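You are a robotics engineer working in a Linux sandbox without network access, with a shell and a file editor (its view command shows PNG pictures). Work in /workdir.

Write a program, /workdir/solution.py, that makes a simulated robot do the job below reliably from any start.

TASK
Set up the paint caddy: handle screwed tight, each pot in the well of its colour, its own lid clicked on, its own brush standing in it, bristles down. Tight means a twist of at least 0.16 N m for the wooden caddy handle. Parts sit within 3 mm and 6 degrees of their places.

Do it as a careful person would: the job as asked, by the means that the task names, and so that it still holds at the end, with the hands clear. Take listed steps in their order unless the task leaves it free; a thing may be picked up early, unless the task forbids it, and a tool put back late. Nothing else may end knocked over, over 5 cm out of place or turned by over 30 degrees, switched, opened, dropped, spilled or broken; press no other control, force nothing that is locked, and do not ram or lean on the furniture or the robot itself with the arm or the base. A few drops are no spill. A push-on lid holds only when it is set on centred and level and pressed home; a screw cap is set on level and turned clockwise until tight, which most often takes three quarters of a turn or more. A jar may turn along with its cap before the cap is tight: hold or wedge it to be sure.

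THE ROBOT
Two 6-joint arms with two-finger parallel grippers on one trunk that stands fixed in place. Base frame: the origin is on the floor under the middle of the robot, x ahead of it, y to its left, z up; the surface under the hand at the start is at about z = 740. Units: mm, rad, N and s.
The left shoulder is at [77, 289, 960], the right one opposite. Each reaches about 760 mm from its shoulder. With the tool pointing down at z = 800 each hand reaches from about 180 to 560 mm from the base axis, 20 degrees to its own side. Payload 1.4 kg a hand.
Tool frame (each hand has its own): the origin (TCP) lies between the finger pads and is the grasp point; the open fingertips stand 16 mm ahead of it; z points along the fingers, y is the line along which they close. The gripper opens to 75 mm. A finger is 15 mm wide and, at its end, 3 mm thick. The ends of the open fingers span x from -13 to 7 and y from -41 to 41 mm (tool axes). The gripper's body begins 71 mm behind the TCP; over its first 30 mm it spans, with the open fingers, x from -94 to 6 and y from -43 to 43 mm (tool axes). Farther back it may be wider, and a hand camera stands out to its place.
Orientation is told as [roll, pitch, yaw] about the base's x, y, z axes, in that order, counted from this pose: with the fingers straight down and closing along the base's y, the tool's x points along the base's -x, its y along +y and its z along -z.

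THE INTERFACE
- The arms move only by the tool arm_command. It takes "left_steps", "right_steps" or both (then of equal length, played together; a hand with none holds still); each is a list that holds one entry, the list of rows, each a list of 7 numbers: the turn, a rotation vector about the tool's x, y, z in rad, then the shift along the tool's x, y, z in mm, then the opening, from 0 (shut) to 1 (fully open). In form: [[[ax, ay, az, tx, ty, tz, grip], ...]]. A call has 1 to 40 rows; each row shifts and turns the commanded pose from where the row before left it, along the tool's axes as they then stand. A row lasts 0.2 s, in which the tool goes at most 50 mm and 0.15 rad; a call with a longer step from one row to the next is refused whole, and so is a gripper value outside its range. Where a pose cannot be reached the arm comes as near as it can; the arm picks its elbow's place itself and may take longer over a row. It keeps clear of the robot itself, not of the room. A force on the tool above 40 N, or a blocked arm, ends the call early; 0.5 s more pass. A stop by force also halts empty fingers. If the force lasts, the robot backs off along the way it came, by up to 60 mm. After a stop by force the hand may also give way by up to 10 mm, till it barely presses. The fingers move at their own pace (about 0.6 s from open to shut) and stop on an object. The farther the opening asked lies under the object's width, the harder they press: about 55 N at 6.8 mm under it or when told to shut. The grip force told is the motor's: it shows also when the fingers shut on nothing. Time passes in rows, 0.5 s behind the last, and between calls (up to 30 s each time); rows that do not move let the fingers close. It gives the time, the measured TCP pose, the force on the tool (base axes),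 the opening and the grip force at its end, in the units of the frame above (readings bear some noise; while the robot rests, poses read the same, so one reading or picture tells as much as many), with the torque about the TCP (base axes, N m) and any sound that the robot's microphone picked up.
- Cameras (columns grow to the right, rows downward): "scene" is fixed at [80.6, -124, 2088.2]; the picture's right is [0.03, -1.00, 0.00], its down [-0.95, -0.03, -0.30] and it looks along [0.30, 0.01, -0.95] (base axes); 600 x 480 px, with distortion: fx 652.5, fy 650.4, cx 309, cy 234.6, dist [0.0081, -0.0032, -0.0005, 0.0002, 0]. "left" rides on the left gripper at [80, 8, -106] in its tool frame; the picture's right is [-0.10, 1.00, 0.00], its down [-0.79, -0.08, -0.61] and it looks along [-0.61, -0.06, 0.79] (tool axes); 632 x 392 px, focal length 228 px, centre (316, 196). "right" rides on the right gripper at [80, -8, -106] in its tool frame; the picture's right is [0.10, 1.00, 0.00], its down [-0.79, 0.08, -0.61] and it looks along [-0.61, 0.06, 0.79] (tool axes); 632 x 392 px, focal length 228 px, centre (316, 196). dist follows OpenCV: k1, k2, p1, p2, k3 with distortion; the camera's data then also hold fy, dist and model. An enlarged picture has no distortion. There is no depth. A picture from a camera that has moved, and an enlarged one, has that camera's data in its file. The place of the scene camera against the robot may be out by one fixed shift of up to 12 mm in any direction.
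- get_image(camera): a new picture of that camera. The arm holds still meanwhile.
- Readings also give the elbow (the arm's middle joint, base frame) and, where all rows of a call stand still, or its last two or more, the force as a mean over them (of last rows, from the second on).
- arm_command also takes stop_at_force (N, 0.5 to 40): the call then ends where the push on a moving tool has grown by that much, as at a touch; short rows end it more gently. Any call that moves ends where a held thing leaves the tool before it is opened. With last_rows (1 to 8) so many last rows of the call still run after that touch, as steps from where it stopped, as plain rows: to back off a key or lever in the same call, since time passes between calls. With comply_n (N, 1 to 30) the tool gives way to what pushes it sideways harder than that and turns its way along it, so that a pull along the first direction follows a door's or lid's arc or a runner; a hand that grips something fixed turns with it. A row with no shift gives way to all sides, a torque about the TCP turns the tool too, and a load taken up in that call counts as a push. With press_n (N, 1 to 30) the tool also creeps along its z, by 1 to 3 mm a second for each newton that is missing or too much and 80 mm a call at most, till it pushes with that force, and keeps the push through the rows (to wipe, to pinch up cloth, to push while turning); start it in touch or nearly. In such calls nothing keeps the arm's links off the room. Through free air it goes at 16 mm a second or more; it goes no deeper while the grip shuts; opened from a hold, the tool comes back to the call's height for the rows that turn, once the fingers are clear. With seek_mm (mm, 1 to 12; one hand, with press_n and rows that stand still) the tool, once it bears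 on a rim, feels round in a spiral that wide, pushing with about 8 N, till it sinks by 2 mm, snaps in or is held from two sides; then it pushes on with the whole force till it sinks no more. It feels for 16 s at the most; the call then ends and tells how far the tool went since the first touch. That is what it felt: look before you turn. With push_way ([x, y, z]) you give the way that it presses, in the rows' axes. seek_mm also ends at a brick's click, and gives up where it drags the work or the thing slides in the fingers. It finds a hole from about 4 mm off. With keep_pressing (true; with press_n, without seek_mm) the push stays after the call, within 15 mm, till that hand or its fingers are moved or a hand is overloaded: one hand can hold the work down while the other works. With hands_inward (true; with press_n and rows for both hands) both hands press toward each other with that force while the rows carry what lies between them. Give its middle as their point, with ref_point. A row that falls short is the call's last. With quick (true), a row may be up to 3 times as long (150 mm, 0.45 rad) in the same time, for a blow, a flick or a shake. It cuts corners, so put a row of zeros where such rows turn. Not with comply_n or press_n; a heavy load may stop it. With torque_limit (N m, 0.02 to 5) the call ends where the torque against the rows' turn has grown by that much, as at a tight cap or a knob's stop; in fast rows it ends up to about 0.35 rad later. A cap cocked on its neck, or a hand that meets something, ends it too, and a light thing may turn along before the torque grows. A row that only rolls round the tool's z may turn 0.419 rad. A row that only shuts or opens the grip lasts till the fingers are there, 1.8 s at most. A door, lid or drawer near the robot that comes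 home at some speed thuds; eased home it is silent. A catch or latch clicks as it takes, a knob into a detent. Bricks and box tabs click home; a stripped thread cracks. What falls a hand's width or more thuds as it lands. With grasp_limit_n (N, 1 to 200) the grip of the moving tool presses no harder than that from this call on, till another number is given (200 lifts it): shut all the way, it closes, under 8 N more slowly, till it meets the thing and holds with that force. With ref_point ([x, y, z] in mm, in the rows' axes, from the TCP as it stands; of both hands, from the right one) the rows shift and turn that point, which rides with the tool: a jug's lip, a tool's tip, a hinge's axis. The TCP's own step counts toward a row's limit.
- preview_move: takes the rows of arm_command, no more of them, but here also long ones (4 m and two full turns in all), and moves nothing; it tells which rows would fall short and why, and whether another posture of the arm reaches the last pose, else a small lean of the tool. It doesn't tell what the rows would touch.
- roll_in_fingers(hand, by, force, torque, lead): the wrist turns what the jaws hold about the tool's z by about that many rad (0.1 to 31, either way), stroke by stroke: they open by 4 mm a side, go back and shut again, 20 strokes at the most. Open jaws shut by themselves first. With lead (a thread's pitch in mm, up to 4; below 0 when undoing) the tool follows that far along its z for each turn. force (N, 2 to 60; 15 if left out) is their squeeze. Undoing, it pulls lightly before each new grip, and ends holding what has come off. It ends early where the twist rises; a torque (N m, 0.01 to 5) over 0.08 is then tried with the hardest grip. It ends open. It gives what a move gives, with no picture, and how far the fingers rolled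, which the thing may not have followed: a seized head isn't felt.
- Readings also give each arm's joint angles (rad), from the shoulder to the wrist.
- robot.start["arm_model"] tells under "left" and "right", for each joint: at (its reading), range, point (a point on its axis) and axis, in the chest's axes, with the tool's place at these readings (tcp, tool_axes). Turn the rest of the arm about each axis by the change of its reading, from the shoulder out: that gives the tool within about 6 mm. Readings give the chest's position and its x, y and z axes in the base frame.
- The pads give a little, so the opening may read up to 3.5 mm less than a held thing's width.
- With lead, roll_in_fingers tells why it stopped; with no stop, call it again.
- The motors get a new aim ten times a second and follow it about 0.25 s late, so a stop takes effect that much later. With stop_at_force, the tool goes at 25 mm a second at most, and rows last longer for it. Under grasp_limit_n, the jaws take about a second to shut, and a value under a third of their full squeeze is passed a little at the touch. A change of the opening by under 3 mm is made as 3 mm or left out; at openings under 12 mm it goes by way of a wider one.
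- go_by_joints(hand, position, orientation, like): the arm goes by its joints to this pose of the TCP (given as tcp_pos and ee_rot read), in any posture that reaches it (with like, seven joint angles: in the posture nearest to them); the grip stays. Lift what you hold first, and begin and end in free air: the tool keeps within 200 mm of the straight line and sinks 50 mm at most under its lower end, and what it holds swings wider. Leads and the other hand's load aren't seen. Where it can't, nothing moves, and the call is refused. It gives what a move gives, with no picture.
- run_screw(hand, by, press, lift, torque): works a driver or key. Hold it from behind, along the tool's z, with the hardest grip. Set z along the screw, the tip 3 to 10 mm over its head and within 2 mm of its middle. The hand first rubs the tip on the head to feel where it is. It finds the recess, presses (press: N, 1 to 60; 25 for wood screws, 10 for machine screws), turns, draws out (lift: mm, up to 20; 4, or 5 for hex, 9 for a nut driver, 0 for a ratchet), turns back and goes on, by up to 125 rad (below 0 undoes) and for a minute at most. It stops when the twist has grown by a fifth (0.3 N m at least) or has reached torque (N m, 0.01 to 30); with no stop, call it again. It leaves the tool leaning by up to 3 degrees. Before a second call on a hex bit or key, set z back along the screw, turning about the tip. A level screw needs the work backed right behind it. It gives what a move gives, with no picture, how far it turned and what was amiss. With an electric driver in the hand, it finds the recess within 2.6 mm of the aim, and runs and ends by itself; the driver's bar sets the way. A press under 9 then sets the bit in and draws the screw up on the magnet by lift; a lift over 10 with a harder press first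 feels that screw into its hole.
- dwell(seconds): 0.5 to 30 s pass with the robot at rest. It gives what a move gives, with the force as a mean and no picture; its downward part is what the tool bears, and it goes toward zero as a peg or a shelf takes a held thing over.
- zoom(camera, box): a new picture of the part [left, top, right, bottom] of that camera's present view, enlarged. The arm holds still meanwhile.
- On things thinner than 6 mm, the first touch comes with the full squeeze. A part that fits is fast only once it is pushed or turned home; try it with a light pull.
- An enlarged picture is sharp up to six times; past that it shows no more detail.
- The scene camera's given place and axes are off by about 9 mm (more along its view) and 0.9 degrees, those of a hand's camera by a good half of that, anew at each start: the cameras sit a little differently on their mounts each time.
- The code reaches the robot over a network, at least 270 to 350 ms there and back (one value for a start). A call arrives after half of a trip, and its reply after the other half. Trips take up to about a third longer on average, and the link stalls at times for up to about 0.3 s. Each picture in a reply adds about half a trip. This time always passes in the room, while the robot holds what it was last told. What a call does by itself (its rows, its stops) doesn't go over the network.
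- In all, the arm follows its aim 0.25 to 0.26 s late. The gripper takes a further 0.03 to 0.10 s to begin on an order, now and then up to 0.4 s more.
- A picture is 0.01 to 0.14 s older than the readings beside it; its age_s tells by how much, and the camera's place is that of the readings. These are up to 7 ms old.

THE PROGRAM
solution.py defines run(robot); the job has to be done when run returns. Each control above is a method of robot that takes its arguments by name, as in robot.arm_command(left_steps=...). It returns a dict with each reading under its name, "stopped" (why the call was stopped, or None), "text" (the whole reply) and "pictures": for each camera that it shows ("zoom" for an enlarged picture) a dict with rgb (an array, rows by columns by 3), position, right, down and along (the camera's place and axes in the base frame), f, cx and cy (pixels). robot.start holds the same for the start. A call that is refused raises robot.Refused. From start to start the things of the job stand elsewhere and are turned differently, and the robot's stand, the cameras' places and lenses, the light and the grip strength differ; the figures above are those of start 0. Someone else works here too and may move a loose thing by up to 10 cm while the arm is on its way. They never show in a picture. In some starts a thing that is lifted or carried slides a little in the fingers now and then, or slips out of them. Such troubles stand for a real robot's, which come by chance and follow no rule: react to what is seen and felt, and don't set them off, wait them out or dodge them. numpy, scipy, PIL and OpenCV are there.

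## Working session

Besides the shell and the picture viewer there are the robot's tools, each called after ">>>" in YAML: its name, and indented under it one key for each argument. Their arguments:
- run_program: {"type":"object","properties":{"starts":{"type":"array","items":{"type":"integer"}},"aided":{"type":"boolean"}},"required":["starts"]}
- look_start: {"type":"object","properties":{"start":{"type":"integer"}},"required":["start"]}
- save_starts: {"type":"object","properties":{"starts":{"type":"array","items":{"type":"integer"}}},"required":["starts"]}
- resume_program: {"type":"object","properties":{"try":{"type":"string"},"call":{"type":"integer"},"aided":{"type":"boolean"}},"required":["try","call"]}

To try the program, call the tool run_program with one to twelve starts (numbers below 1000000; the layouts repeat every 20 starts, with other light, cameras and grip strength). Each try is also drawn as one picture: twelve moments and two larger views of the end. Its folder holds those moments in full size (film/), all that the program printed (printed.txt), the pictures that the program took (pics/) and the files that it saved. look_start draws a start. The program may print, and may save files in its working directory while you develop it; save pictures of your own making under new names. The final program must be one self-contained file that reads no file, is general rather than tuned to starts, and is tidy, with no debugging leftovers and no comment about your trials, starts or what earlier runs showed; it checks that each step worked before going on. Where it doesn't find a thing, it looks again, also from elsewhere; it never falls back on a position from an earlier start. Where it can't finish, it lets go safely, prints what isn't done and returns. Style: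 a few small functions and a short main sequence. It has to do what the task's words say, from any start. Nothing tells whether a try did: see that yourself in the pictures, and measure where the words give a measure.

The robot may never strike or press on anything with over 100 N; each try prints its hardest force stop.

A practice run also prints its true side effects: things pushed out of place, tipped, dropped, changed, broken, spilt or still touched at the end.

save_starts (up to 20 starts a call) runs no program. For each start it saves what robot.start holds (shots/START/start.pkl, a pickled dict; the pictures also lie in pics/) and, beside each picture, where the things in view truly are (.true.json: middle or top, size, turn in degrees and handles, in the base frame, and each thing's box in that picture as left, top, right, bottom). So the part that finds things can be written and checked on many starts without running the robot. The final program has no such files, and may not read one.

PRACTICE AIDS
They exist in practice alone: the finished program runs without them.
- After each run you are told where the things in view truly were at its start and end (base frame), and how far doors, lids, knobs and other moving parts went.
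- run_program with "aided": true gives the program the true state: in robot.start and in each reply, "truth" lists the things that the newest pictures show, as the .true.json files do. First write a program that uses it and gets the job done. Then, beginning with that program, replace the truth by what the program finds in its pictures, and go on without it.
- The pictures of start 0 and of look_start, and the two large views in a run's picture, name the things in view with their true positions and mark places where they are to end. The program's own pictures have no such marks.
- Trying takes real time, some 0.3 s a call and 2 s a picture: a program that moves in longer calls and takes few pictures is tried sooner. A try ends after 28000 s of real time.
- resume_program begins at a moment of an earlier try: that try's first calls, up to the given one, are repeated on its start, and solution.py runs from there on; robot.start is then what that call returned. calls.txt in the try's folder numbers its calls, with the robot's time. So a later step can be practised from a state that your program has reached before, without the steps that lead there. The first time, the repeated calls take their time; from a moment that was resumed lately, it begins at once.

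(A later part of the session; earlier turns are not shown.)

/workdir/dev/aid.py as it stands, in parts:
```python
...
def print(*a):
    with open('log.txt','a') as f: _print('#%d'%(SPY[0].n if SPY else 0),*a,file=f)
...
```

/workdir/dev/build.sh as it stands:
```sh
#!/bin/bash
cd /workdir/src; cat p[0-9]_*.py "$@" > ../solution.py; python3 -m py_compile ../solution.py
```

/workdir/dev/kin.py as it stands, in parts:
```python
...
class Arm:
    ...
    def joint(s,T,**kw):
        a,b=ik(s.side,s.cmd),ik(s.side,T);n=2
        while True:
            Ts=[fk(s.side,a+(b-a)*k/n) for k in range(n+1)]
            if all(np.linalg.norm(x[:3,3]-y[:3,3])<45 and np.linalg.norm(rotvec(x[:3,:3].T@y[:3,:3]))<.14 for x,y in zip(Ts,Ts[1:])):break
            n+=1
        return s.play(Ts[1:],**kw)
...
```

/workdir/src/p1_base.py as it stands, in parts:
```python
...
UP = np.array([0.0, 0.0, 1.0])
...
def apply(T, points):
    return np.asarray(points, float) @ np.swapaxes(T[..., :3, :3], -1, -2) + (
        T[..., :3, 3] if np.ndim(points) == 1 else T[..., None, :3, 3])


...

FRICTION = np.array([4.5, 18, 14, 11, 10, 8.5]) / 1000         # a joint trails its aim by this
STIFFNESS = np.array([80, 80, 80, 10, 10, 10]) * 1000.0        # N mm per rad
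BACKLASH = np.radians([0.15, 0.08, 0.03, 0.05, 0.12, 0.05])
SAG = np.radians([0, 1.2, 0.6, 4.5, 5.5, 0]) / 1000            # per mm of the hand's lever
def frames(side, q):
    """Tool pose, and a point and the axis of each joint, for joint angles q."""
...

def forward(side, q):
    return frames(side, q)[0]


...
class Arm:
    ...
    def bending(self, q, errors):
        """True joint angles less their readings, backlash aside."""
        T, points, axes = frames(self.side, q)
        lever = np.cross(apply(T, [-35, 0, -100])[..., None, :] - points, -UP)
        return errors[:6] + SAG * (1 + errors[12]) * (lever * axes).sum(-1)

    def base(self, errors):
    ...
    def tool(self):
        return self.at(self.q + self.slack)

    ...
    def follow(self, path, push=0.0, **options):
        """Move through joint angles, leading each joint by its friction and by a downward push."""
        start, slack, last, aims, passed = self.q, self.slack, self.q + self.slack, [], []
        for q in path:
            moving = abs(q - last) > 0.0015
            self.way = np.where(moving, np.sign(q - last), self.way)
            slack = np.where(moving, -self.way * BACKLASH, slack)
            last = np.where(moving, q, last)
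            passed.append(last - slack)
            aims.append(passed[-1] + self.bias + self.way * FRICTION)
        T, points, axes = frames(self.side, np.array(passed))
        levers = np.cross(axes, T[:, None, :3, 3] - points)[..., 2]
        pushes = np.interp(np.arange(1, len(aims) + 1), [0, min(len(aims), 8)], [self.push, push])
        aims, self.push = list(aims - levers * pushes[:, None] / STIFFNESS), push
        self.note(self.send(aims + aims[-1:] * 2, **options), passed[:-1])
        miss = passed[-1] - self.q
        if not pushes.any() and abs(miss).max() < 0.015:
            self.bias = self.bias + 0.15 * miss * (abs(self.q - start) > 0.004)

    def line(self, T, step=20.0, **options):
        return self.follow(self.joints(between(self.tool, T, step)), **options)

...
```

```bash
cd /workdir; cat src/p6_moves.py src/p7_steps.py src/p8_main.py; cat dev/aid.py
```

```text
# ---------------------------------------------------------------- planning

GRIPS = {"pot": [(48, 6, 13), (53, 6, 13), (53, 10, 6)],      # height on the part, on the pad; room a side
         "lid": [(14, 6, 9.5), (14, 10, 9.5), (16, 11, 6)],
         "brush": [(122, 6, 12), (132, 6, 12), (128, 11, 6)],
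         "handle": [(90, 6, 12), (50, 8, 9), (90, 11, 6), (50, 11, 5)]}
SQUEEZE = {"pot": 20, "lid": 30, "brush": 20, "handle": 30}
LIFT = {"pot": 45, "lid": 40, "brush": 60, "handle": 45}

Grasp = namedtuple("Grasp", "pose width taking leaving cost")   # pose: of the tool in the part's frame
Move = namedtuple("Move", "arm grasp take leave")               # take, leave: tool poses


def grasps(part):
    """The ways to hold a part, but for a turn about its axis."""
    found = []
    for rank, (height, depth, room) in enumerate(GRIPS[part.kind]):
        width = 2 * part.radius(height)
        balls = hand_balls("left", width + 5)
        for tilt in np.radians(np.arange(-135, 136, 7.5)):
            G = tool_pose(UP * height, 0, tilt) @ pose(p=[3, 0, -depth])
            if (part.depth(apply(G, balls[:, :3])) - balls[:, 3]).min() > 0.5:
                found.append(Grasp(G, width, min(width + 2 * room, 75), width + 9, 1.5 * rank + 5 * abs(tilt - 0.25)))
    return found


def rate(world, arm, part, at, G, opening):
    """Of all turns of the tool pose G about the part at pose `at`, the best and its merit."""
    lift = UP * LIFT[part.kind]
    T = at @ pose(about(2, np.radians(np.arange(0, 360, 6)))) @ G
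    room = np.minimum(arm.room(T), arm.room(shifted(T, lift)))
    usable = (room > 0.04) & ((T @ arm.eye)[:, 2, 3] > TABLE + 20)
    if not usable.any():
        return -np.inf, None
    T, room = T[usable], room[usable]
    gap = np.min([world.gap(arm, shifted(T, lift * k), opening, [part]) for k in (0, 0.4, 1)], 0)
    merit = np.where(gap > 1.5, np.minimum(gap, 12) + 25 * np.minimum(room, 0.3), -np.inf)
    merit -= 0.5 * abs(arm.joints(T)[:, 5])
    return merit.max(), T[np.argmax(merit)]


def choices(world, part, at, end, among=None):
    """The usable holds at one end of a move ("taking" or "leaving"): {(arm, grasp number): (merit, tool pose)}."""
    options, found = grasps(part), {}
    for arm, k in among if among is not None else product(world.arms, range(len(options))):
        merit, T = rate(world, arm, part, at, options[k].pose, getattr(options[k], end))
        if merit > -np.inf:
            found[arm, k] = merit - 0.6 * options[k].cost, T
    return found


def best_move(part, takes, leaves):
    """The best move by a grasp that serves at both ends, or None."""
    both = {key: (takes[key][0], leaves[key][0]) for key in takes if key in leaves}
    if both:
        key = max(both, key=lambda key: min(both[key]) + 0.3 * sum(both[key]))
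        return Move(key[0], grasps(part)[key[1]], takes[key][1], leaves[key][1])


def next_move(world, part, leaves, direct=True):
    """The next move toward the part's place, and the pose of a stop on the table if it needs one."""
    takes = choices(world, part, part.pose, "taking")
    if direct and best_move(part, takes, leaves):
        return best_move(part, takes, leaves), None
    spots, onward = free_spots(world, part), dict(leaves)
    for stop in [pose(p=spot) for spot in spots if part.kind != "brush"]:
        if choices(world, part, stop, "taking", leaves):
            sets = choices(world, part, stop, "leaving")
            if best_move(part, takes, sets):
                return best_move(part, takes, sets), stop
            onward.update(sets)
    for spot, yaw in product(spots, np.radians([180, 135, 225, 90, 270, 0, 45, 315])):
        stop = lying(part, spot, yaw)
        move = not upright(part.pose) and best_move(part, takes, choices(world, part, stop, "leaving", takes))
        if move and choices(world, part, stop, "taking", onward):
            return move, stop
    raise Trouble(f"no way to take the {part.name}")


def travel(world, arm, T):
    """Take the hand and its load to T by the lowest way that is clear."""
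    start, end = arm.q + arm.slack, arm.joints(T)
    shoulder = np.array([60, 300 * SIDES[arm.side], 0])

    def raised(T, height):
        inward = unit((shoulder - T[:3, 3]) * [1, 1, 0]) * max(height - 40, 0) * 0.4
        return np.clip(arm.joints(shifted(T, UP * height + inward)), LOW + 0.03, HIGH - 0.03)

    def tightness(path):
        tools = arm.at(path)
        gap = world.gap(arm, tools, max(arm.opening, arm.width), [arm.load])
        if arm.load:
            points = apply(tools, arm.load.hull(arm.held))
            gap = np.minimum(gap, np.minimum(world.clearance(points, 0, [arm.load]), points[..., 2].min(-1) - TABLE))
        away = [norm(tools[:, :3, 3] - tools[k, :3, 3], axis=1) for k in (0, -1)]
        slope = 0.1 if world.surveyed else 0.6
        need = np.minimum.reduce([gap[0] - 2 + slope * away[0], gap[-1] - 2 + slope * away[1], 18 + 0 * gap])
        return (need - gap).max()

    ways = []
    for first, second in ((0, 0), (40, 40), (0, 80), (80, 0), (80, 80), (140, 60), (60, 140), (140, 140), (200, 200), (270, 270)):
        stops = [start, raised(arm.tool, first), raised(T, second), end]
        path = np.vstack([start] + [np.linspace(a, b, int(abs(b - a).max() / 0.05) + 2)[1:]
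                                    for a, b in zip(stops, stops[1:]) if abs(b - a).max() > 0.003])
        ways.append((tightness(path), path))
        if ways[-1][0] <= 0:
            break
    tight, path = min(ways, key=lambda way: way[0])
    if tight > 0: print('tight way', arm.side, round(tight, 1))  # DEV
    if tight > 15 and world.surveyed:
        raise Trouble("no clear way")
    world.active = arm
    arm.follow(np.vstack([path[1:3], path[4:-3:2], path[-2:]]))


def carrying(tool, held, goal):
    """The tool pose nearest to this one that puts a held part at goal."""
    axis = (tool @ held)[:3, 2]
    turn = unit(np.cross(axis, goal[:3, 2])) * np.arccos(np.clip(axis @ goal[:3, 2], -1, 1))
    T = pose(rot(turn)) @ tool
    return shifted(T, goal[:3, 3] - (T @ held)[:3, 3])


def free_spots(world, part):
    """Places on the table with room around them, those that both arms reach well first."""
    grid = np.stack(np.meshgrid(np.arange(290, 560, 20.0), np.arange(-400, 401, 20.0), [TABLE + 10]), -1).reshape(-1, 3)
    table = cv2.convexHull(np.float32(world.spots)[:, :2].copy())
    grid = grid[[cv2.pointPolygonTest(table, (x, y), True) > -25 for x, y, _ in grid]]
    room = np.min([thing.distance(grid) for thing in world.things() if thing is not part], 0)
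    merit = 3 * np.minimum(room, 95) - 0.5 * norm(grid[:, :2] - [340, 0.4 * world.caddy.pose[1, 3]], axis=1)
    spots = []
    for k in np.argsort(-merit):
        if room[k] > 45 and all(norm(grid[k, :2] - spot[:2]) > 50 for spot in spots):
            spots.append(grid[k] - 10 * UP)
    return spots[:8]


def stroke_plan(world):
    """The arm, and its tool poses around the seated handle, for the longest clockwise stroke."""
    handle, best = world.handle, (-np.inf, None)
    seat = world.caddy.place(handle)
    for k, grasp in enumerate(grasps(handle)):
        T = pose(about(2, np.radians(np.arange(170, -170, -5))), seat[:3, 3]) @ grasp.pose
        for arm in world.arms if grasp.width > 30 else []:
            free = np.minimum(arm.room(T), arm.room(shifted(T, UP * 45))) > 0.07
            if free.any():
                free[free] = world.gap(arm, T[free], 60, [handle]) > 8
            for run in np.split(np.arange(len(T)), np.flatnonzero(np.diff(free)) + 1):
                merit = min(len(run), 24) - 2 * grasp.cost
                if free[run[0]] and len(run) > 5 and merit > best[0]:
                    spare = max(len(run) - 20, 0) // 2
                    best = merit, (arm, k, T[run[spare:len(run) - spare]])
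    return best[1]


# ---------------------------------------------------------------- handling

# Heights of a part over its place: hovering, the stops on the way down, the most at which it is in.
DESCENT = {"handle": (21, [10], 10), "pot": (29, [16, 1], 6), "lid": (14, [4], 5.5), "brush": (89, [60, 3], 8)}
TRIALS = [(0, 0), (0, 0), (1.5, 0), (-1.5, 0), (0, 1.5), (0, -1.5), (2.5, 1), (-2.5, -1)]   # mm off the aim


def around(thing, margin):
    return np.vstack([thing.hull() + margin * way for way in np.r_[np.eye(3), -np.eye(3)]])


def sight(world, arm, part):
    """Measure where a resting part is."""
    view = look(arm, around(part, 14))
    fit = Fit(part, [view], part.pose, play(part, part.pose, 6), 10, world.things())
    shot(view, 'see %s: %d %.2f' % (part.name, fit.count, fit.share), [fit], [(part, fit.pose)])  # DEV
    print('see', part.name, fit.count, round(fit.share, 2), difference(part.pose, fit.pose)[:3], apply(fit.pose, [0, 0, part.length / 2]), tru(part))  # DEV
    if not fit.good(20, 0.6):
        raise Trouble(f"the {part.name} is not where it was")
    part.pose = fit.pose


def sight_load(world, arm, view):
    """Measure how the part sits in the fingers."""
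    part = arm.load
    for wide in (1, 3):
        fit = Fit(part, [view], view.tool @ arm.held, wide * np.array([3, 3, 3, 0.06, 0.06, 0]), 8 * wide, world.things())
        d = difference(view.tool @ arm.held, fit.pose)  # DEV
        shot(view, 'held %s: %d %.2f' % (part.name, fit.count, fit.share), [fit], [(part, fit.pose)])  # DEV
        print('held', part.name, fit.count, round(fit.share, 2), d[:3], np.degrees(d[3:5]), apply(fit.pose, [0, 0, part.length / 2]), tru(part))  # DEV
        if fit.good(25, 0.65):
            part.pose, arm.held = fit.pose, inv(view.tool) @ fit.pose
            return
    raise Trouble(f"the {part.name} is not seen in the fingers")


def sight_caddy_again(world, views):
    caddy = world.caddy
    fit = Fit(caddy, views, levelled(caddy.pose), [4, 4, 1, 0.004, 0.004, 0.03], 8, world.things())
    shot(views[0], 'caddy: %d %.2f' % (fit.count, fit.share), [fit], [(caddy, fit.pose)])  # DEV
    print('caddy', fit.count, round(fit.share, 2), difference(caddy.pose, fit.pose)[:3], fit.pose[:3, 3], ypr(fit.pose), tru(caddy))  # DEV
    if fit.good(40, 0.6):
        world.set_caddy(fit.pose)
    elif fit.visible > 60:
        raise Trouble("the caddy is not where it was")


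def measure(world, arm):
    """Look at the load and at its place together. Returns the place."""
    part = arm.load
    seat = world.caddy.place(part)
    entry = apply(seat, ellipse(0, 0, 36, 36, 8)[0] + UP * (DESCENT[part.kind][0] - 22))
    views = [look(arm), look(arm, np.vstack([around(part, 8), entry]))]
    sight_load(world, arm, views[1])
    sight_caddy_again(world, views)
    seat = world.caddy.place(part)
    if part.kind == "lid":
        pot = world.pots[COLOURS.index(part.tint)]
        fit = Fit(pot, views[1:], pot.pose, [1, 1, 0.5, 0.01, 0.01, 0], 4, world.things())
        shot(views[1], 'pot: %d %.2f' % (fit.count, fit.share), [fit], [(pot, fit.pose)])  # DEV
        print('pot', fit.count, round(fit.share, 2), apply(fit.pose, UP * 62) - apply(pot.pose, UP * 62))  # DEV
        if fit.good(20, 0.6):
            seat = shifted(seat, (apply(fit.pose, UP * pot.length) - apply(pot.pose, UP * pot.length)) * [1, 1, 0])
    return seat


def take(world, part, move):
    """Look at a part from close by, grip it and lift it."""
    arm, lift = move.arm, UP * LIFT[part.kind]
    grip = inv(part.pose) @ move.take
    for other in world.arms:
        if other is not arm:
            park(world, other)
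    arm.opening = move.grasp.taking
    travel(world, arm, shifted(move.take, lift))
    sight(world, arm, part)
    arm.line(shifted(part.pose @ grip, 0.75 * lift), 5)
    sight(world, arm, part)
    T = part.pose @ grip
    if world.gap(arm, T, arm.opening, [part]) < -1.5:
        raise Trouble(f"no room to take the {part.name}")
    arm.line(shifted(T, UP * 12), 6)
    arm.line(T, 3)
    print('at', arm.tool[:3, 3] - T[:3, 3], arm.force)  # DEV
    if norm(arm.tool[:3, 3] - T[:3, 3]) > 2.5:
        arm.line(T, 3)
    if norm(arm.tool[:3, 3] - T[:3, 3]) > 6:
        raise Trouble(f"the fingers did not get around the {part.name}")
    held = inv(arm.tool) @ part.pose
    arm.grip(0, grasp_limit_n=SQUEEZE[part.kind])
    print('width', arm.width)  # DEV
    if not -5 < arm.width - move.grasp.width < 3:
        arm.grip(move.grasp.taking)
        raise Trouble(f"the fingers missed the {part.name}")
    arm.load, arm.held = part, shifted(held, [0, -held[1, 3] + (inv(T) @ part.pose)[1, 3], 0])
    arm.line(shifted(T, lift), 8)
    sight_load(world, arm, look(arm, around(part, 12)))


def let_go(world, arm):
    """Open the fingers, rise, and make sure that the part stays."""
    part = arm.load
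    arm.press(arm.tool, 0)
    part.pose, arm.load = arm.tool @ arm.held, None
    arm.grip(arm.width + 11)
    arm.line(shifted(arm.tool, UP * LIFT[part.kind]), 6)


def set_down(world, arm, stop, T):
    part = arm.load
    travel(world, arm, shifted(T, UP * 35))
    sight_load(world, arm, look(arm, around(part, 12)))
    T = carrying(arm.tool, arm.held, stop)
    arm.line(shifted(T, UP * 8), 5)
    arm.line(shifted(T, -UP), 2)
    arm.press(T, 2)
    print('set', arm.tool[:3, 3] - T[:3, 3], arm.force)  # DEV
    let_go(world, arm)
    part.pose[2, 3] = stop[2, 3]
    sight(world, arm, part)


def hover(world, arm, offset):
    """Bring the load right over its place. Returns the tool's pose with the load in place."""
    above = UP * DESCENT[arm.load.kind][0]
    for turn in range(5):
        seat = measure(world, arm)
        T = shifted(carrying(arm.tool, arm.held, seat), offset)
        miss = (arm.tool @ arm.held - shifted(T, above) @ arm.held)[:3, 3]
        print('   miss', miss)  # DEV
        if turn and norm(miss[:2]) < 1.2 and abs(miss[2]) < 4:
            break
        if arm.room(T) < 0 or world.gap(arm, T, arm.width + 6, [arm.load]) < -2:
            raise Trouble(f"the {arm.load.name} sits askew in the fingers")
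        arm.line(shifted(T, above), 3)
    return T


def insert(world, arm, T):
    """Lower the load into its place, trying anew where it lands on a rim."""
    part = arm.load
    above, stops, most = DESCENT[part.kind]
    travel(world, arm, shifted(T, UP * (above + 14)))
    ahead = unit((T[:3, 3] - (T @ arm.eye)[:3, 3]) * [1, 1, 0])
    for along, aside in TRIALS:
        T, start = hover(world, arm, along * ahead + aside * np.cross(UP, ahead)), above
        for stop in stops:
            arm.follow(arm.joints(between(shifted(T, UP * start), shifted(T, UP * stop), 2.5)))
            start = stop
            print('down', stop, arm.tool[:3, 3] - T[:3, 3], arm.force)  # DEV
            if arm.tool[2, 3] - T[2, 3] > stop + 5:
                break
        arm.press(T, 3)
        print('press', arm.tool[:3, 3] - T[:3, 3], arm.force)  # DEV
        if arm.tool[2, 3] - T[2, 3] < most:
            return T
        arm.line(shifted(T, UP * (above + 5)), 3)
    raise Trouble(f"the {part.name} does not go in")


def click(arm, T):
    """Press the lid home."""
    arm.grip(0, grasp_limit_n=200)
    arm.heard = ""
    for push in (8, 14, 18, 22, 26, 30):
        arm.press(T, push)
        print('click', push, arm.tool[:3, 3] - T[:3, 3], arm.force, arm.heard)  # DEV
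        if "snap" in arm.heard or "click" in arm.heard:
            return
    arm.line(shifted(T, UP * 25), 3)
    raise Trouble(f"the {arm.load.name} does not click")


def screw(world, arm, T, sweep):
    """Turn the handle clockwise, stroke by stroke, until the twist has risen."""
    handle, running, firm = world.handle, [], 0
    angles = np.radians(np.arange(5, sweep + 1, 5))
    for stroke in range(45):
        seat = world.caddy.place(handle)
        T = carrying(T, arm.held, shifted(seat, UP * 3))
        axis = pose(p=seat[:3, 3])
        arc, twists = axis @ pose(about(2, -angles)) @ inv(axis) @ T, []
        if stroke:
            arm.settle(T)
            arm.grip(0, grasp_limit_n=20)
        for piece in np.array_split(arc, len(arc) // 3):
            arm.follow(arm.joints(piece), 5)
            base = np.median(running[:8], 0)[len(twists)] if running else 0.1
            twists.append(arm.twist)
            firm = firm + 1 if arm.twist - base > 0.17 else 0
            if firm == 2:
                break
        print('stroke', stroke, np.round(np.array(twists) * 100), arm.tool[:3, 3] - piece[-1][:3, 3], arm.force, arm.width, tru(handle))  # DEV
        if firm == 2:
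            return
        running.append(twists)
        arm.press(arc[-1], 0)
        arm.load = None
        arm.grip(56)
        arm.follow(arm.joints(np.concatenate([arc[::-2], [T]])))
        arm.load = handle
        sight_caddy_again(world, [look(arm)])
    raise Trouble("the handle does not get tight")


def check(world, arm, part):
    """Make sure by sight that a part sits in its place."""
    part.pose = world.caddy.place(part)
    views = [look(arm), look(arm, around(part, 14))]
    sight_caddy_again(world, views)
    seat = world.caddy.place(part)
    fit = Fit(part, views[1:], seat, [2, 2, 3, 0.04, 0.04, 0], 6, world.things())
    shot(views[1], 'check %s: %d %.2f' % (part.name, fit.count, fit.share), [fit], [(part, fit.pose)])  # DEV
    d = difference(seat, fit.pose); print('CHECK', part.name, fit.count, round(fit.share, 2), d[:3], np.degrees(d[3:5]), tru(part))  # DEV
    if not fit.good(15, 0.5):
        raise Trouble(f"the {part.name} is not in its place")


def deliver(world, arm, strokes):
    """Put the load in its place and make it fast."""
    part = arm.load
    if part is world.handle:
        T = carrying(strokes[0], arm.held, world.caddy.place(part))
    else:
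        _, T = rate(world, arm, part, world.caddy.place(part), inv(arm.held), arm.width + 9)
    if T is None:
        raise Trouble(f"no room to place the {part.name}")
    T = insert(world, arm, T)
    if part.kind == "handle":
        screw(world, arm, T, 5 * (len(strokes) - 1))
    if part.kind == "lid":
        click(arm, T)
    let_go(world, arm)
    check(world, arm, part)
    world.seated.append(part)


def install(world, part):
    """Bring a part to its place, by way of the table where no one grasp serves."""
    for _ in range(4):
        strokes = None
        if part is world.handle:
            arm, number, strokes = stroke_plan(world)
            leaves = {(arm, number): (0, strokes[0])}
        else:
            leaves = choices(world, part, world.caddy.place(part), "leaving")
        move, stop = next_move(world, part, leaves)
        print('=====', part.name, move.arm.side, 'tilt', np.degrees(np.arccos(-move.take[2, 2])).round(), 'stop', stop if stop is None else stop[:3, 3])  # DEV
        take(world, part, move)
        if stop is None:
            return deliver(world, move.arm, strokes)
        set_down(world, move.arm, stop, move.leave)
    raise Trouble(f"the {part.name} does not get to its place")


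def run(robot):
    robot = Spy(robot)  # DEV
    world = World(make_arms(robot))
    try:
        calibrate(world)
        survey(world)
        for part in world.parts:
            install(world, part)
    except Trouble as trouble:
        print("TROUBLE", trouble)
        _print("TROUBLE", trouble)

def true_name(p):
    if p.kind in ('caddy','block'): return {'caddy':'paint caddy','block':'brush block'}[p.kind]
    return {'handle':'wooden caddy handle','pot':p.tint+' paint pot','lid':p.tint+' funnel lid','brush':p.tint+' chubby brush'}[p.kind]
def from_truth(world,tr,only=None):
    t=tr['paint caddy'];world.caddy.pose=pose(about(2,np.radians(t['yaw'])),[*t['centre'][:2],772])
    if only: return
    t=tr['brush block'];world.block.pose=pose(about(2,np.radians(t['yaw'])),[*t['centre'][:2],788])
    for p in world.parts:
        t=tr[true_name(p)]
        R=about(2,np.radians(t['yaw']))@about(1,-np.radians(t['tilt'])) if t['tilt']>45 else np.eye(3)
        p.pose=pose(R,t['centre'])@pose(p=[0,0,-p.length/2])
    world.spots=[p.pose[:3,3] for p in world.parts]+list(apply(world.caddy.pose,[[x,y,0] for x in(-150,-50,50,150) for y in(-40,40)]))+[apply(world.handle.pose,[0,0,100])]
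    world.surveyed=True


import pickle, time
np.set_printoptions(precision=1,suppress=True,linewidth=200)
class Spy:
    def __init__(s,robot):
        SPY.append(s)
        s.r=robot;s.start=robot.start;s.Refused=robot.Refused;s.f=open('replies.txt','w');s.n=0;s.tr={t['name']:t for t in robot.start.get('truth',[])};s.last=robot.start
    def __getattr__(s,k):
        def call(**kw):
            r=getattr(s.r,k)(**kw);s.n+=1;s.last=r
            s.f.write('#%d %s %s\n%s\n'%(s.n,k,{a:(len(b[0]) if 'steps' in a else b) for a,b in kw.items()},r['text']));s.f.flush()
            for t in r.get('truth') or []: s.tr[t['name']]=t
            if r['stopped']: print('   STOPPED',r['stopped'])
            for l in r['text'].split('\n'):
                if l.startswith('heard') or 'reach' in l or 'short' in l: print('   !',l[:200])
            return r
        return call
SPY=[];SHOTS=[0]
_print=print
def print(*a):
    with open('log.txt','a') as f: _print('#%d'%(SPY[0].n if SPY else 0),*a,file=f)
if 'truth' in globals(): print=_print
def shot(view,tag,fits=(),things=()):
    im=cv2.resize(np.clip(view.rgb/view.white*215,0,255).astype(np.uint8),None,fx=1.5,fy=1.5,interpolation=cv2.INTER_CUBIC)[:,:,::-1].copy()
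    cv2.drawContours(im,cv2.findContours(np.uint8(cv2.resize(view.free,im.shape[1::-1])<.5),1,2)[0],-1,(255,0,0),1)
    P=lambda u:tuple(np.int32((u+.5)*1.5*8-4))
    for thing,T in things:
        _,p,_,_=thing.outline(apply(inv(T),view.T[:3,3]))
        for u in view.pixels(apply(T,p)): cv2.circle(im,P(u),10,(255,0,255),-1,cv2.LINE_AA,3)
    for f in fits:
        for v,p,u,a,w in f.seen:
            if v is view:
                for x in u: cv2.circle(im,P(x),7,(255,255,0),-1,cv2.LINE_AA,3)
    cv2.putText(im,tag,(5,22),0,.7,(0,255,255),2)
    if 'truth' in globals(): return im
    cv2.imwrite('d%03d_%s.jpg'%(SPY[0].n,tag.split(':')[0].replace(' ','_')),im)
def tru(p):
    t=SPY[0].tr.get(true_name(p))
    return t and (t['centre'],t['yaw'],t['tilt'])
VIEWS=[]
def dump(v): return dict(rgb=v.rgb,T=v.T,f=v.f,c=v.centre,white=v.white,tool=v.tool,free=v.free>0)
def ypr(T): return round(np.degrees(np.arctan2(T[1,0],T[0,0])),1)
```

```bash
cd /workdir; ls runs; cat dev/fr6.py dev/fr5.py dev/e11.py dev/show.py dev/pl.py dev/off.py; ls runs/017*; 
```

```text
002_start1
003_start10
004_start1
005_start1
005_start21
005_start41
006_start3
007_start3
008_start3
009_start3
010_start0
011_start7
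012_start2
013_start2
014_start2
015_start13
015_start14
015_start6
015_start8
016_start0
016_start10
016_start14
016_start24
016_start37
016_start9
017_start22
017_start43
018_start22
019_start22
020_start22
021_start22
021_start43
022_start45
exec(open('/workdir/dev/off.py').read())
np.set_printoptions(precision=2)
logs=pickle.load(open(glob.glob('/workdir/runs/'+sys.argv[1]+'*/logs.pkl')[0],'rb'))
for log in logs:
    D=[]
    for side in SIDES:
        L=[l for l in log if l[0]==side];q=np.array([l[2] for l in L]);w=np.array([l[3] for l in L]);lag=(q-np.array([l[4] for l in L]))*1000
        T,P,A=frames(side,q);lever=(np.cross(apply(T,[-35,0,-100])[:,None]-P,-UP)*A).sum(-1)
        D.append((w,lag,lever,np.cross(A,T[:,None,:3,3]-P)/1000,A))
    w,lag,lever,J,A=(np.concatenate([d[k] for d in D]) for k in range(5));r=np.zeros_like(lag);C=[]
    for j in range(6):
        X=np.column_stack([w[:,j],w[:,j]*abs(lever[:,j])/100*(0<j<5),lever[:,j]/100*(0<j<5)])
        c=np.linalg.solve(X.T@X+.01*np.eye(3),X.T@lag[:,j]);r[:,j]=lag[:,j]-X@c;C.append(c)
    e=(r[...,None]*J).sum(1);print(r.std(0),np.sqrt((e**2).mean(0)),np.sqrt((((r[...,None]*A).sum(1))**2).mean(0)));print(np.array(C).T)
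exec(open('/workdir/dev/off.py').read())
np.set_printoptions(precision=2)
D=[]
for f in sorted(glob.glob('/workdir/runs/'+sys.argv[1]+'*/log.pkl')):
  log=pickle.load(open(f,'rb'))
  for side in SIDES:
    L=[l for l in log if l[0]==side];q=np.array([l[2] for l in L]);w=np.array([l[3] for l in L]);lag=(q-np.array([l[4] for l in L]))*1000
    T,P,A=frames(side,q);lever=(np.cross(apply(T,[-35,0,-100])[:,None]-P,-UP)*A).sum(-1)
    J=np.cross(A,T[:,None,:3,3]-P)/1000
    el=(np.cross(P[:,2:3]-P,-UP)*A).sum(-1)
    D.append((w,lag,lever,J,el,A))
def tcp(r,J,A):
    e=(r[...,None]*J).sum(1);return np.sqrt((e**2).mean(0)),np.percentile(norm(e[:,:2],axis=1),90).round(2),np.sqrt((((r[...,None]*A).sum(1))**2).mean(0))
cat=lambda k:np.concatenate([d[k] for d in D])
w,lag,lever,J,el,A=map(cat,range(6));arm=np.concatenate([[i]*len(d[0]) for i,d in enumerate(D)]);I=np.eye(len(D))[arm]
r=lag-w*FRICTION*1000;print('old',tcp(r,J,A))
for name in ('pooled','pooled+el','bias','bias+F'):
    r=np.zeros_like(lag)
    for j in range(6):
        X=[w[:,j],w[:,j]*abs(lever[:,j])/100*(0<j<5),lever[:,j]/100*(0<j<5)]
        if name!='pooled' and j==1: X+=[w[:,j]*el[:,j]/100,el[:,j]/100]
        X=np.column_stack(X)
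        if 'bias' in name: X=np.c_[X,I]
        if '+F' in name: X=np.c_[X,I*w[:,j:j+1]]
        c=np.linalg.solve(X.T@X+.01*np.eye(X.shape[1]),X.T@lag[:,j]);r[:,j]=lag[:,j]-X@c
        if name in('pooled','pooled+el'): print('   ',j,c)
    print(name,r.std(0),tcp(r,J,A))
print(np.corrcoef(r.T))

def run(robot):
    robot=Spy(robot);arms=make_arms(robot);logs=[[] for _ in range(4)];rng=np.random.default_rng(0);E=np.eye(6)
    for a in arms: a.swing(parking(a))
    for a in arms:
        s=SIDES[a.side]
        def go(aims): a.note(a.send(list(aims)))
        for k in range(14):
            while 1:
                T=tool_pose([rng.uniform(260,620),s*rng.uniform(-50,450),rng.uniform(925,950)],rng.uniform(-1.2,1.2),rng.uniform(0,1))
                if a.room(T)>.1 and (T@a.eye)[2,3]>950 and (T@a.eye)[0,3]>190: break
            q0=a.joints(T);a.swing(T)
            d=rng.choice([-1,1],6)
            for m in range(4):
              for sg in (1,-1):
                w=sg*d;b=q0-E[5]*w[5]*.02
                path=[q0-w*.03,q0-w*.06,q0-w*.06]+list(np.linspace(q0-w*.06,q0,7)[1:])
                go(path+[[q0]*2,[b,q0,q0,q0],[b,q0]*5+[q0]*2,[q0-E[5]*w[5]*.06,q0]*3+[q0]*2][m])
                logs[m].append((a.side,k,q0,w,a.q.copy(),a.q.copy()))
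        a.swing(parking(a))
    pickle.dump(logs,open('logs.pkl','wb'))
import sys,glob;sys.path.insert(0,'/workdir/dev')
from view import *
import argparse
a=argparse.ArgumentParser();a.add_argument('run');a.add_argument('ids',nargs='*');a.add_argument('-c',type=int,default=2);a.add_argument('-s',type=float,default=.8);a=a.parse_args()
d=glob.glob('/workdir/runs/'+a.run+'*')[0]
fs=[f for i in a.ids for f in sorted(glob.glob(d+('/d%03d_*'%int(i) if i.isdigit() else '/'+i)))] if a.ids else sorted(glob.glob(d+'/d*.jpg'))
grid([cv2.imread(f) for f in fs],a.c,rgb=False,scale=a.s)
exec(open('/workdir/dev/off.py').read())
tl=lambda T:'%d'%np.degrees(np.arccos(-T[2,2]))
for s in map(int,sys.argv[2:]):
    w=World(list(make_arms(R(s)).values()));from_truth(w,truth(s));o=[];t0=time.time()
    for p in w.parts[:int(sys.argv[1])]:
        goal=w.caddy.place(p);x=''
        for k in range(4):
            if p is w.handle:
                arm,g,T=stroke_plan(w);leaves={(arm,g):(0,T[0])}
            else: leaves=choices(w,p,goal,'leaving')
            try: m,stop=next_move(w,p,leaves)
            except Trouble as e: x+='FAIL%d/%d/%d'%(len(choices(w,p,p.pose,'taking')),len(leaves),len(free_spots(w,p)));break
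            x+=m.arm.side[0]+tl(m.take)+('' if tl(m.take)==tl(m.leave) else '>'+tl(m.leave))+('w%d'%m.grasp.width if p is w.handle else '')
            if stop is None:break
            p.pose=stop;x+=('^' if upright(stop) else '_')+str(stop[:2,3].round())
        p.pose=goal;o.append(x)
    print(s,*o,round(time.time()-t0,1),flush=True)
import sys,pickle,glob,time;sys.path.insert(0,'/workdir/dev')
from lay import *
from view import *
for f in sorted(glob.glob('/workdir/src/p[0-9]_*.py')): exec(open(f).read())
np.set_printoptions(precision=2,suppress=True,linewidth=200)
exec(open('/workdir/dev/aid.py').read())
class R:
    def __init__(s,k): s.start=pickle.load(open(f'/workdir/shots/{k}/start.pkl','rb'))
def undump(d):
    v=View(dict(rgb=d['rgb'],f=d['f'][0],cx=d['c'][0]+.5,cy=d['c'][1]+.5),d['T'],d['white']);v.free=np.float32(d['free']);v.tool=d['tool'];return v
runs/017_start22:
calls.txt
d004_find.jpg
d006_cal.jpg
d008_cal.jpg
d010_cal.jpg
d012_cal.jpg
d014_cal.jpg
d016_cal.jpg
d018_cal.jpg
d020_cal.jpg
d022_cal.jpg
d024_cal.jpg
d026_cal.jpg
d029_cal.jpg
d031_cal.jpg
d033_cal.jpg
d035_cal.jpg
d037_cal.jpg
d039_cal.jpg
d041_cal.jpg
d043_cal.jpg
d045_cal.jpg
d047_cal.jpg
d049_cal.jpg
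d085_see_brown_handle.jpg
d087_see_brown_handle.jpg
d093_held_brown_handle.jpg
d095_held_brown_handle.jpg
d102_see_brown_handle.jpg
d104_see_brown_handle.jpg
d106_see_brown_handle.jpg
d111_held_brown_handle.jpg
d114_caddy.jpg
d114_held_brown_handle.jpg
d117_caddy.jpg
d117_held_brown_handle.jpg
d120_caddy.jpg
d120_held_brown_handle.jpg
d123_caddy.jpg
d123_held_brown_handle.jpg
d126_caddy.jpg
d126_held_brown_handle.jpg
d132_caddy.jpg
d132_held_brown_handle.jpg
d135_caddy.jpg
d135_held_brown_handle.jpg
d138_caddy.jpg
d138_held_brown_handle.jpg
d141_caddy.jpg
d141_held_brown_handle.jpg
d144_caddy.jpg
d144_held_brown_handle.jpg
d157_caddy.jpg
d171_caddy.jpg
d184_caddy.jpg
d198_caddy.jpg
d211_caddy.jpg
d225_caddy.jpg
d238_caddy.jpg
d251_caddy.jpg
d265_caddy.jpg
d277_caddy.jpg
d291_caddy.jpg
d305_caddy.jpg
d317_caddy.jpg
d330_caddy.jpg
d342_caddy.jpg
d353_caddy.jpg
d353_check_brown_handle.jpg
d355_see_red_pot.jpg
d357_see_red_pot.jpg
d363_held_red_pot.jpg
d366_caddy.jpg
d366_held_red_pot.jpg
d369_caddy.jpg
d369_held_red_pot.jpg
d372_caddy.jpg
d372_held_red_pot.jpg
d375_caddy.jpg
d375_held_red_pot.jpg
d378_caddy.jpg
d378_held_red_pot.jpg
d387_caddy.jpg
d387_check_red_pot.jpg
d389_see_yellow_pot.jpg
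d391_see_yellow_pot.jpg
film
film.png
log.txt
pics
printed.txt
replies.txt
solution.py

runs/017_start43:
calls.txt
d004_find.jpg
d006_cal.jpg
d008_cal.jpg
d010_cal.jpg
d012_cal.jpg
d014_cal.jpg
d016_cal.jpg
d018_cal.jpg
d020_cal.jpg
d022_cal.jpg
d024_cal.jpg
d026_cal.jpg
d029_cal.jpg
d031_cal.jpg
d033_cal.jpg
d035_cal.jpg
d037_cal.jpg
d039_cal.jpg
d041_cal.jpg
d043_cal.jpg
d045_cal.jpg
d047_cal.jpg
d049_cal.jpg
d086_see_brown_handle.jpg
d088_see_brown_handle.jpg
film
film.png
log.txt
pics
printed.txt
replies.txt
solution.py
```

View /workdir/start0/pics/000_scene.png

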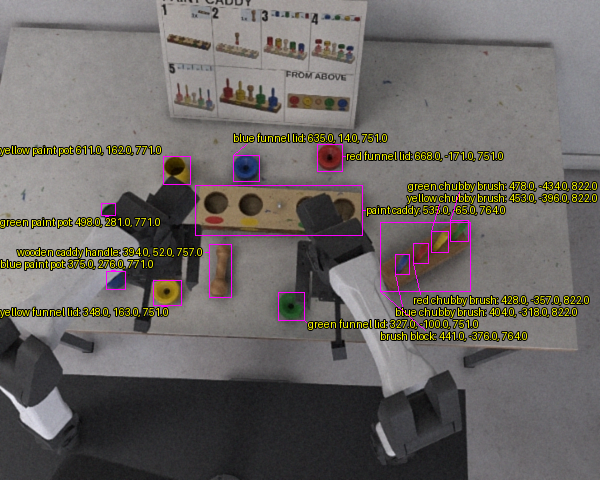

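```bash
cd /workdir; python3 - <<'E'
import re
f='src/p1_base.py';s=open(f).read()
s=s.replace('''FRICTION = np.array([4.5, 18, 14, 11, 10, 8.5]) / 1000         # a joint trails its aim by this
''','''FRICTION = np.array([6, 0, 10, 9.5, 9.5, 10.3]) / 1000         # a joint trails its aim by this,
LOADED = np.array([0, 5.3, 1.6, 6, 14, 0]) / 1e5               # and by this per mm of the hand's lever
DROOP = np.array([0, -0.5, -1.5, 2, -8, 0]) / 1e5
''')
s=s.replace('''def forward(side, q):''','''def levers(side, q):
    """The lever by which the hand's weight turns each joint."""
    T, points, axes = frames(side, q)
    return (np.cross(apply(T, [-35, 0, -100])[..., None, :] - points, -UP) * axes).sum(-1)


def forward(side, q):''')
s=s.replace('''        T, points, axes = frames(self.side, q)
        lever = np.cross(apply(T, [-35, 0, -100])[..., None, :] - points, -UP)
        return errors[:6] + SAG * (1 + errors[12]) * (lever * axes).sum(-1)
''','''        return errors[:6] + SAG * (1 + errors[12]) * levers(self.side, q)
''')
s=s.replace('''            aims.append(passed[-1] + self.bias + self.way * FRICTION)
        T, points, axes = frames(self.side, np.array(passed))
        levers = np.cross(axes, T[:, None, :3, 3] - points)[..., 2]
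        pushes = np.interp(np.arange(1, len(aims) + 1), [0, min(len(aims), 8)], [self.push, push])
        aims, self.push = list(aims - levers * pushes[:, None] / STIFFNESS), push
''','''            lever = levers(self.side, q)
            aims.append(passed[-1] + self.bias + self.way * (FRICTION + LOADED * abs(lever)) + DROOP * lever)
        T, points, axes = frames(self.side, np.array(passed))
        give = np.cross(axes, T[:, None, :3, 3] - points)[..., 2] / STIFFNESS
        pushes = np.interp(np.arange(1, len(aims) + 1), [0, min(len(aims), 8)], [self.push, push])
        aims, self.push = list(aims - give * pushes[:, None]), push
''')
s=s.replace("self.bias = self.bias + 0.15 * miss * (abs(self.q - start) > 0.004)","self.bias = self.bias + 0.05 * miss * (abs(self.q - start) > 0.004)")
open(f,'w').write(s)
f='src/p7_steps.py';s=open(f).read()
s=s.replace('''    if norm(arm.tool[:3, 3] - T[:3, 3]) > 2.5:
        arm.line(T, 3)
''','''    for _ in range(2):
        if norm(arm.tool[:3, 3] - T[:3, 3]) > 2.5:
            arm.line(T, 3)
            print('at', arm.tool[:3, 3] - T[:3, 3], arm.force)  # DEV
''')
open(f,'w').write(s)
E
dev/build.sh ../dev/aid.py; echo ok
```

```text
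ok
```

>>> run_program:
  starts: [22,43]
  aided: true

```text
start 22: the program ran to its end; ended at 940 s after 455 calls; force stops 0; side effects: none; picture: runs/023_start22/film.png
truly, at the start (base frame, mm): paint caddy middle [472.0, 36.0, 764.0], turned -92.0 degrees; red paint pot middle [529.0, 262.0, 771.0], turned -19.0 degrees; red chubby brush middle [433.0, -250.0, 822.0], turned -78.0 degrees; yellow paint pot middle [520.0, 428.0, 771.0], turned 75.0 degrees; yellow chubby brush middle [442.0, -295.0, 822.0], turned -78.0 degrees; green paint pot middle [652.0, 279.0, 771.0], turned -166.0 degrees; green chubby brush middle [452.0, -340.0, 822.0], turned -78.0 degrees; blue paint pot middle [612.0, 116.0, 771.0], turned 43.0 degrees; blue chubby brush middle [423.0, -205.0, 822.0], turned -78.0 degrees; wooden caddy handle middle [273.0, 174.0, 757.0], turned -115.0 degrees; red funnel lid middle [331.0, -96.0, 751.0], turned -93.0 degrees; yellow funnel lid middle [435.0, 363.0, 751.0], turned 174.0 degrees; green funnel lid middle [365.0, 170.0, 751.0], turned 73.0 degrees; blue funnel lid middle [598.0, -60.0, 751.0], turned 64.0 degrees; brush block middle [438.0, -273.0, 764.0], turned -78.0 degrees
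truly, at the end (base frame, mm): paint caddy middle [472.0, 34.0, 764.0], turned -92.0 degrees; red paint pot middle [483.0, 170.0, 779.0], turned -30.0 degrees; red chubby brush middle [433.0, -250.0, 822.0], turned -78.0 degrees; yellow paint pot middle [480.0, 96.0, 779.0], turned 60.0 degrees; yellow chubby brush middle [442.0, -295.0, 822.0], turned -78.0 degrees; green paint pot middle [475.0, -29.0, 779.0], turned -139.0 degrees; green chubby brush middle [452.0, -340.0, 822.0], turned -78.0 degrees; blue paint pot middle [473.0, -103.0, 779.0], turned -3.0 degrees; blue chubby brush middle [423.0, -205.0, 822.0], turned -78.0 degrees; wooden caddy handle middle [478.0, 33.0, 827.0], turned -170.0 degrees; red funnel lid middle [350.0, -18.0, 751.0], turned -85.0 degrees; yellow funnel lid middle [435.0, 363.0, 751.0], turned 174.0 degrees; green funnel lid middle [365.0, 170.0, 751.0], turned 73.0 degrees; blue funnel lid middle [598.0, -60.0, 751.0], turned 64.0 degrees; brush block middle [438.0, -273.0, 764.0], turned -78.0 degrees
TROUBLE the red lid is not where it was

start 43: the program ran to its end; ended at 199 s after 83 calls; force stops 0; side effects: none; picture: runs/023_start43/film.png
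truly, at the start (base frame, mm): paint caddy middle [493.0, 29.0, 764.0], turned -87.0 degrees; red paint pot middle [330.0, 402.0, 771.0], turned 50.0 degrees; red chubby brush middle [532.0, -258.0, 822.0], turned -69.0 degrees; yellow paint pot middle [579.0, 453.0, 771.0], turned -60.0 degrees; yellow chubby brush middle [549.0, -301.0, 822.0], turned -69.0 degrees; green paint pot middle [277.0, 184.0, 771.0], turned 11.0 degrees; green chubby brush middle [565.0, -344.0, 822.0], turned -69.0 degrees; blue paint pot middle [586.0, 273.0, 771.0], turned 176.0 degrees; blue chubby brush middle [516.0, -215.0, 822.0], turned -69.0 degrees; wooden caddy handle middle [638.0, -109.0, 757.0], turned -54.0 degrees; red funnel lid middle [309.0, -100.0, 751.0], turned 134.0 degrees; yellow funnel lid middle [473.0, 262.0, 751.0], turned 53.0 degrees; green funnel lid middle [425.0, -205.0, 751.0], turned 43.0 degrees; blue funnel lid middle [371.0, 135.0, 751.0], turned -137.0 degrees; brush block middle [541.0, -280.0, 764.0], turned -69.0 degrees
truly, at the end (base frame, mm): paint caddy middle [493.0, 29.0, 764.0], turned -87.0 degrees; red paint pot middle [330.0, 402.0, 771.0], turned 50.0 degrees; red chubby brush middle [532.0, -258.0, 822.0], turned -69.0 degrees; yellow paint pot middle [579.0, 453.0, 771.0], turned -60.0 degrees; yellow chubby brush middle [549.0, -301.0, 822.0], turned -69.0 degrees; green paint pot middle [277.0, 184.0, 771.0], turned 11.0 degrees; green chubby brush middle [565.0, -344.0, 822.0], turned -69.0 degrees; blue paint pot middle [586.0, 273.0, 771.0], turned 176.0 degrees; blue chubby brush middle [516.0, -215.0, 822.0], turned -69.0 degrees; wooden caddy handle middle [638.0, -109.0, 757.0], turned -54.0 degrees; red funnel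 lid middle [309.0, -100.0, 751.0], turned 134.0 degrees; yellow funnel lid middle [473.0, 262.0, 751.0], turned 53.0 degrees; green funnel lid middle [425.0, -205.0, 751.0], turned 43.0 degrees; blue funnel lid middle [371.0, 135.0, 751.0], turned -137.0 degrees
TROUBLE no way to take the brown handle
```

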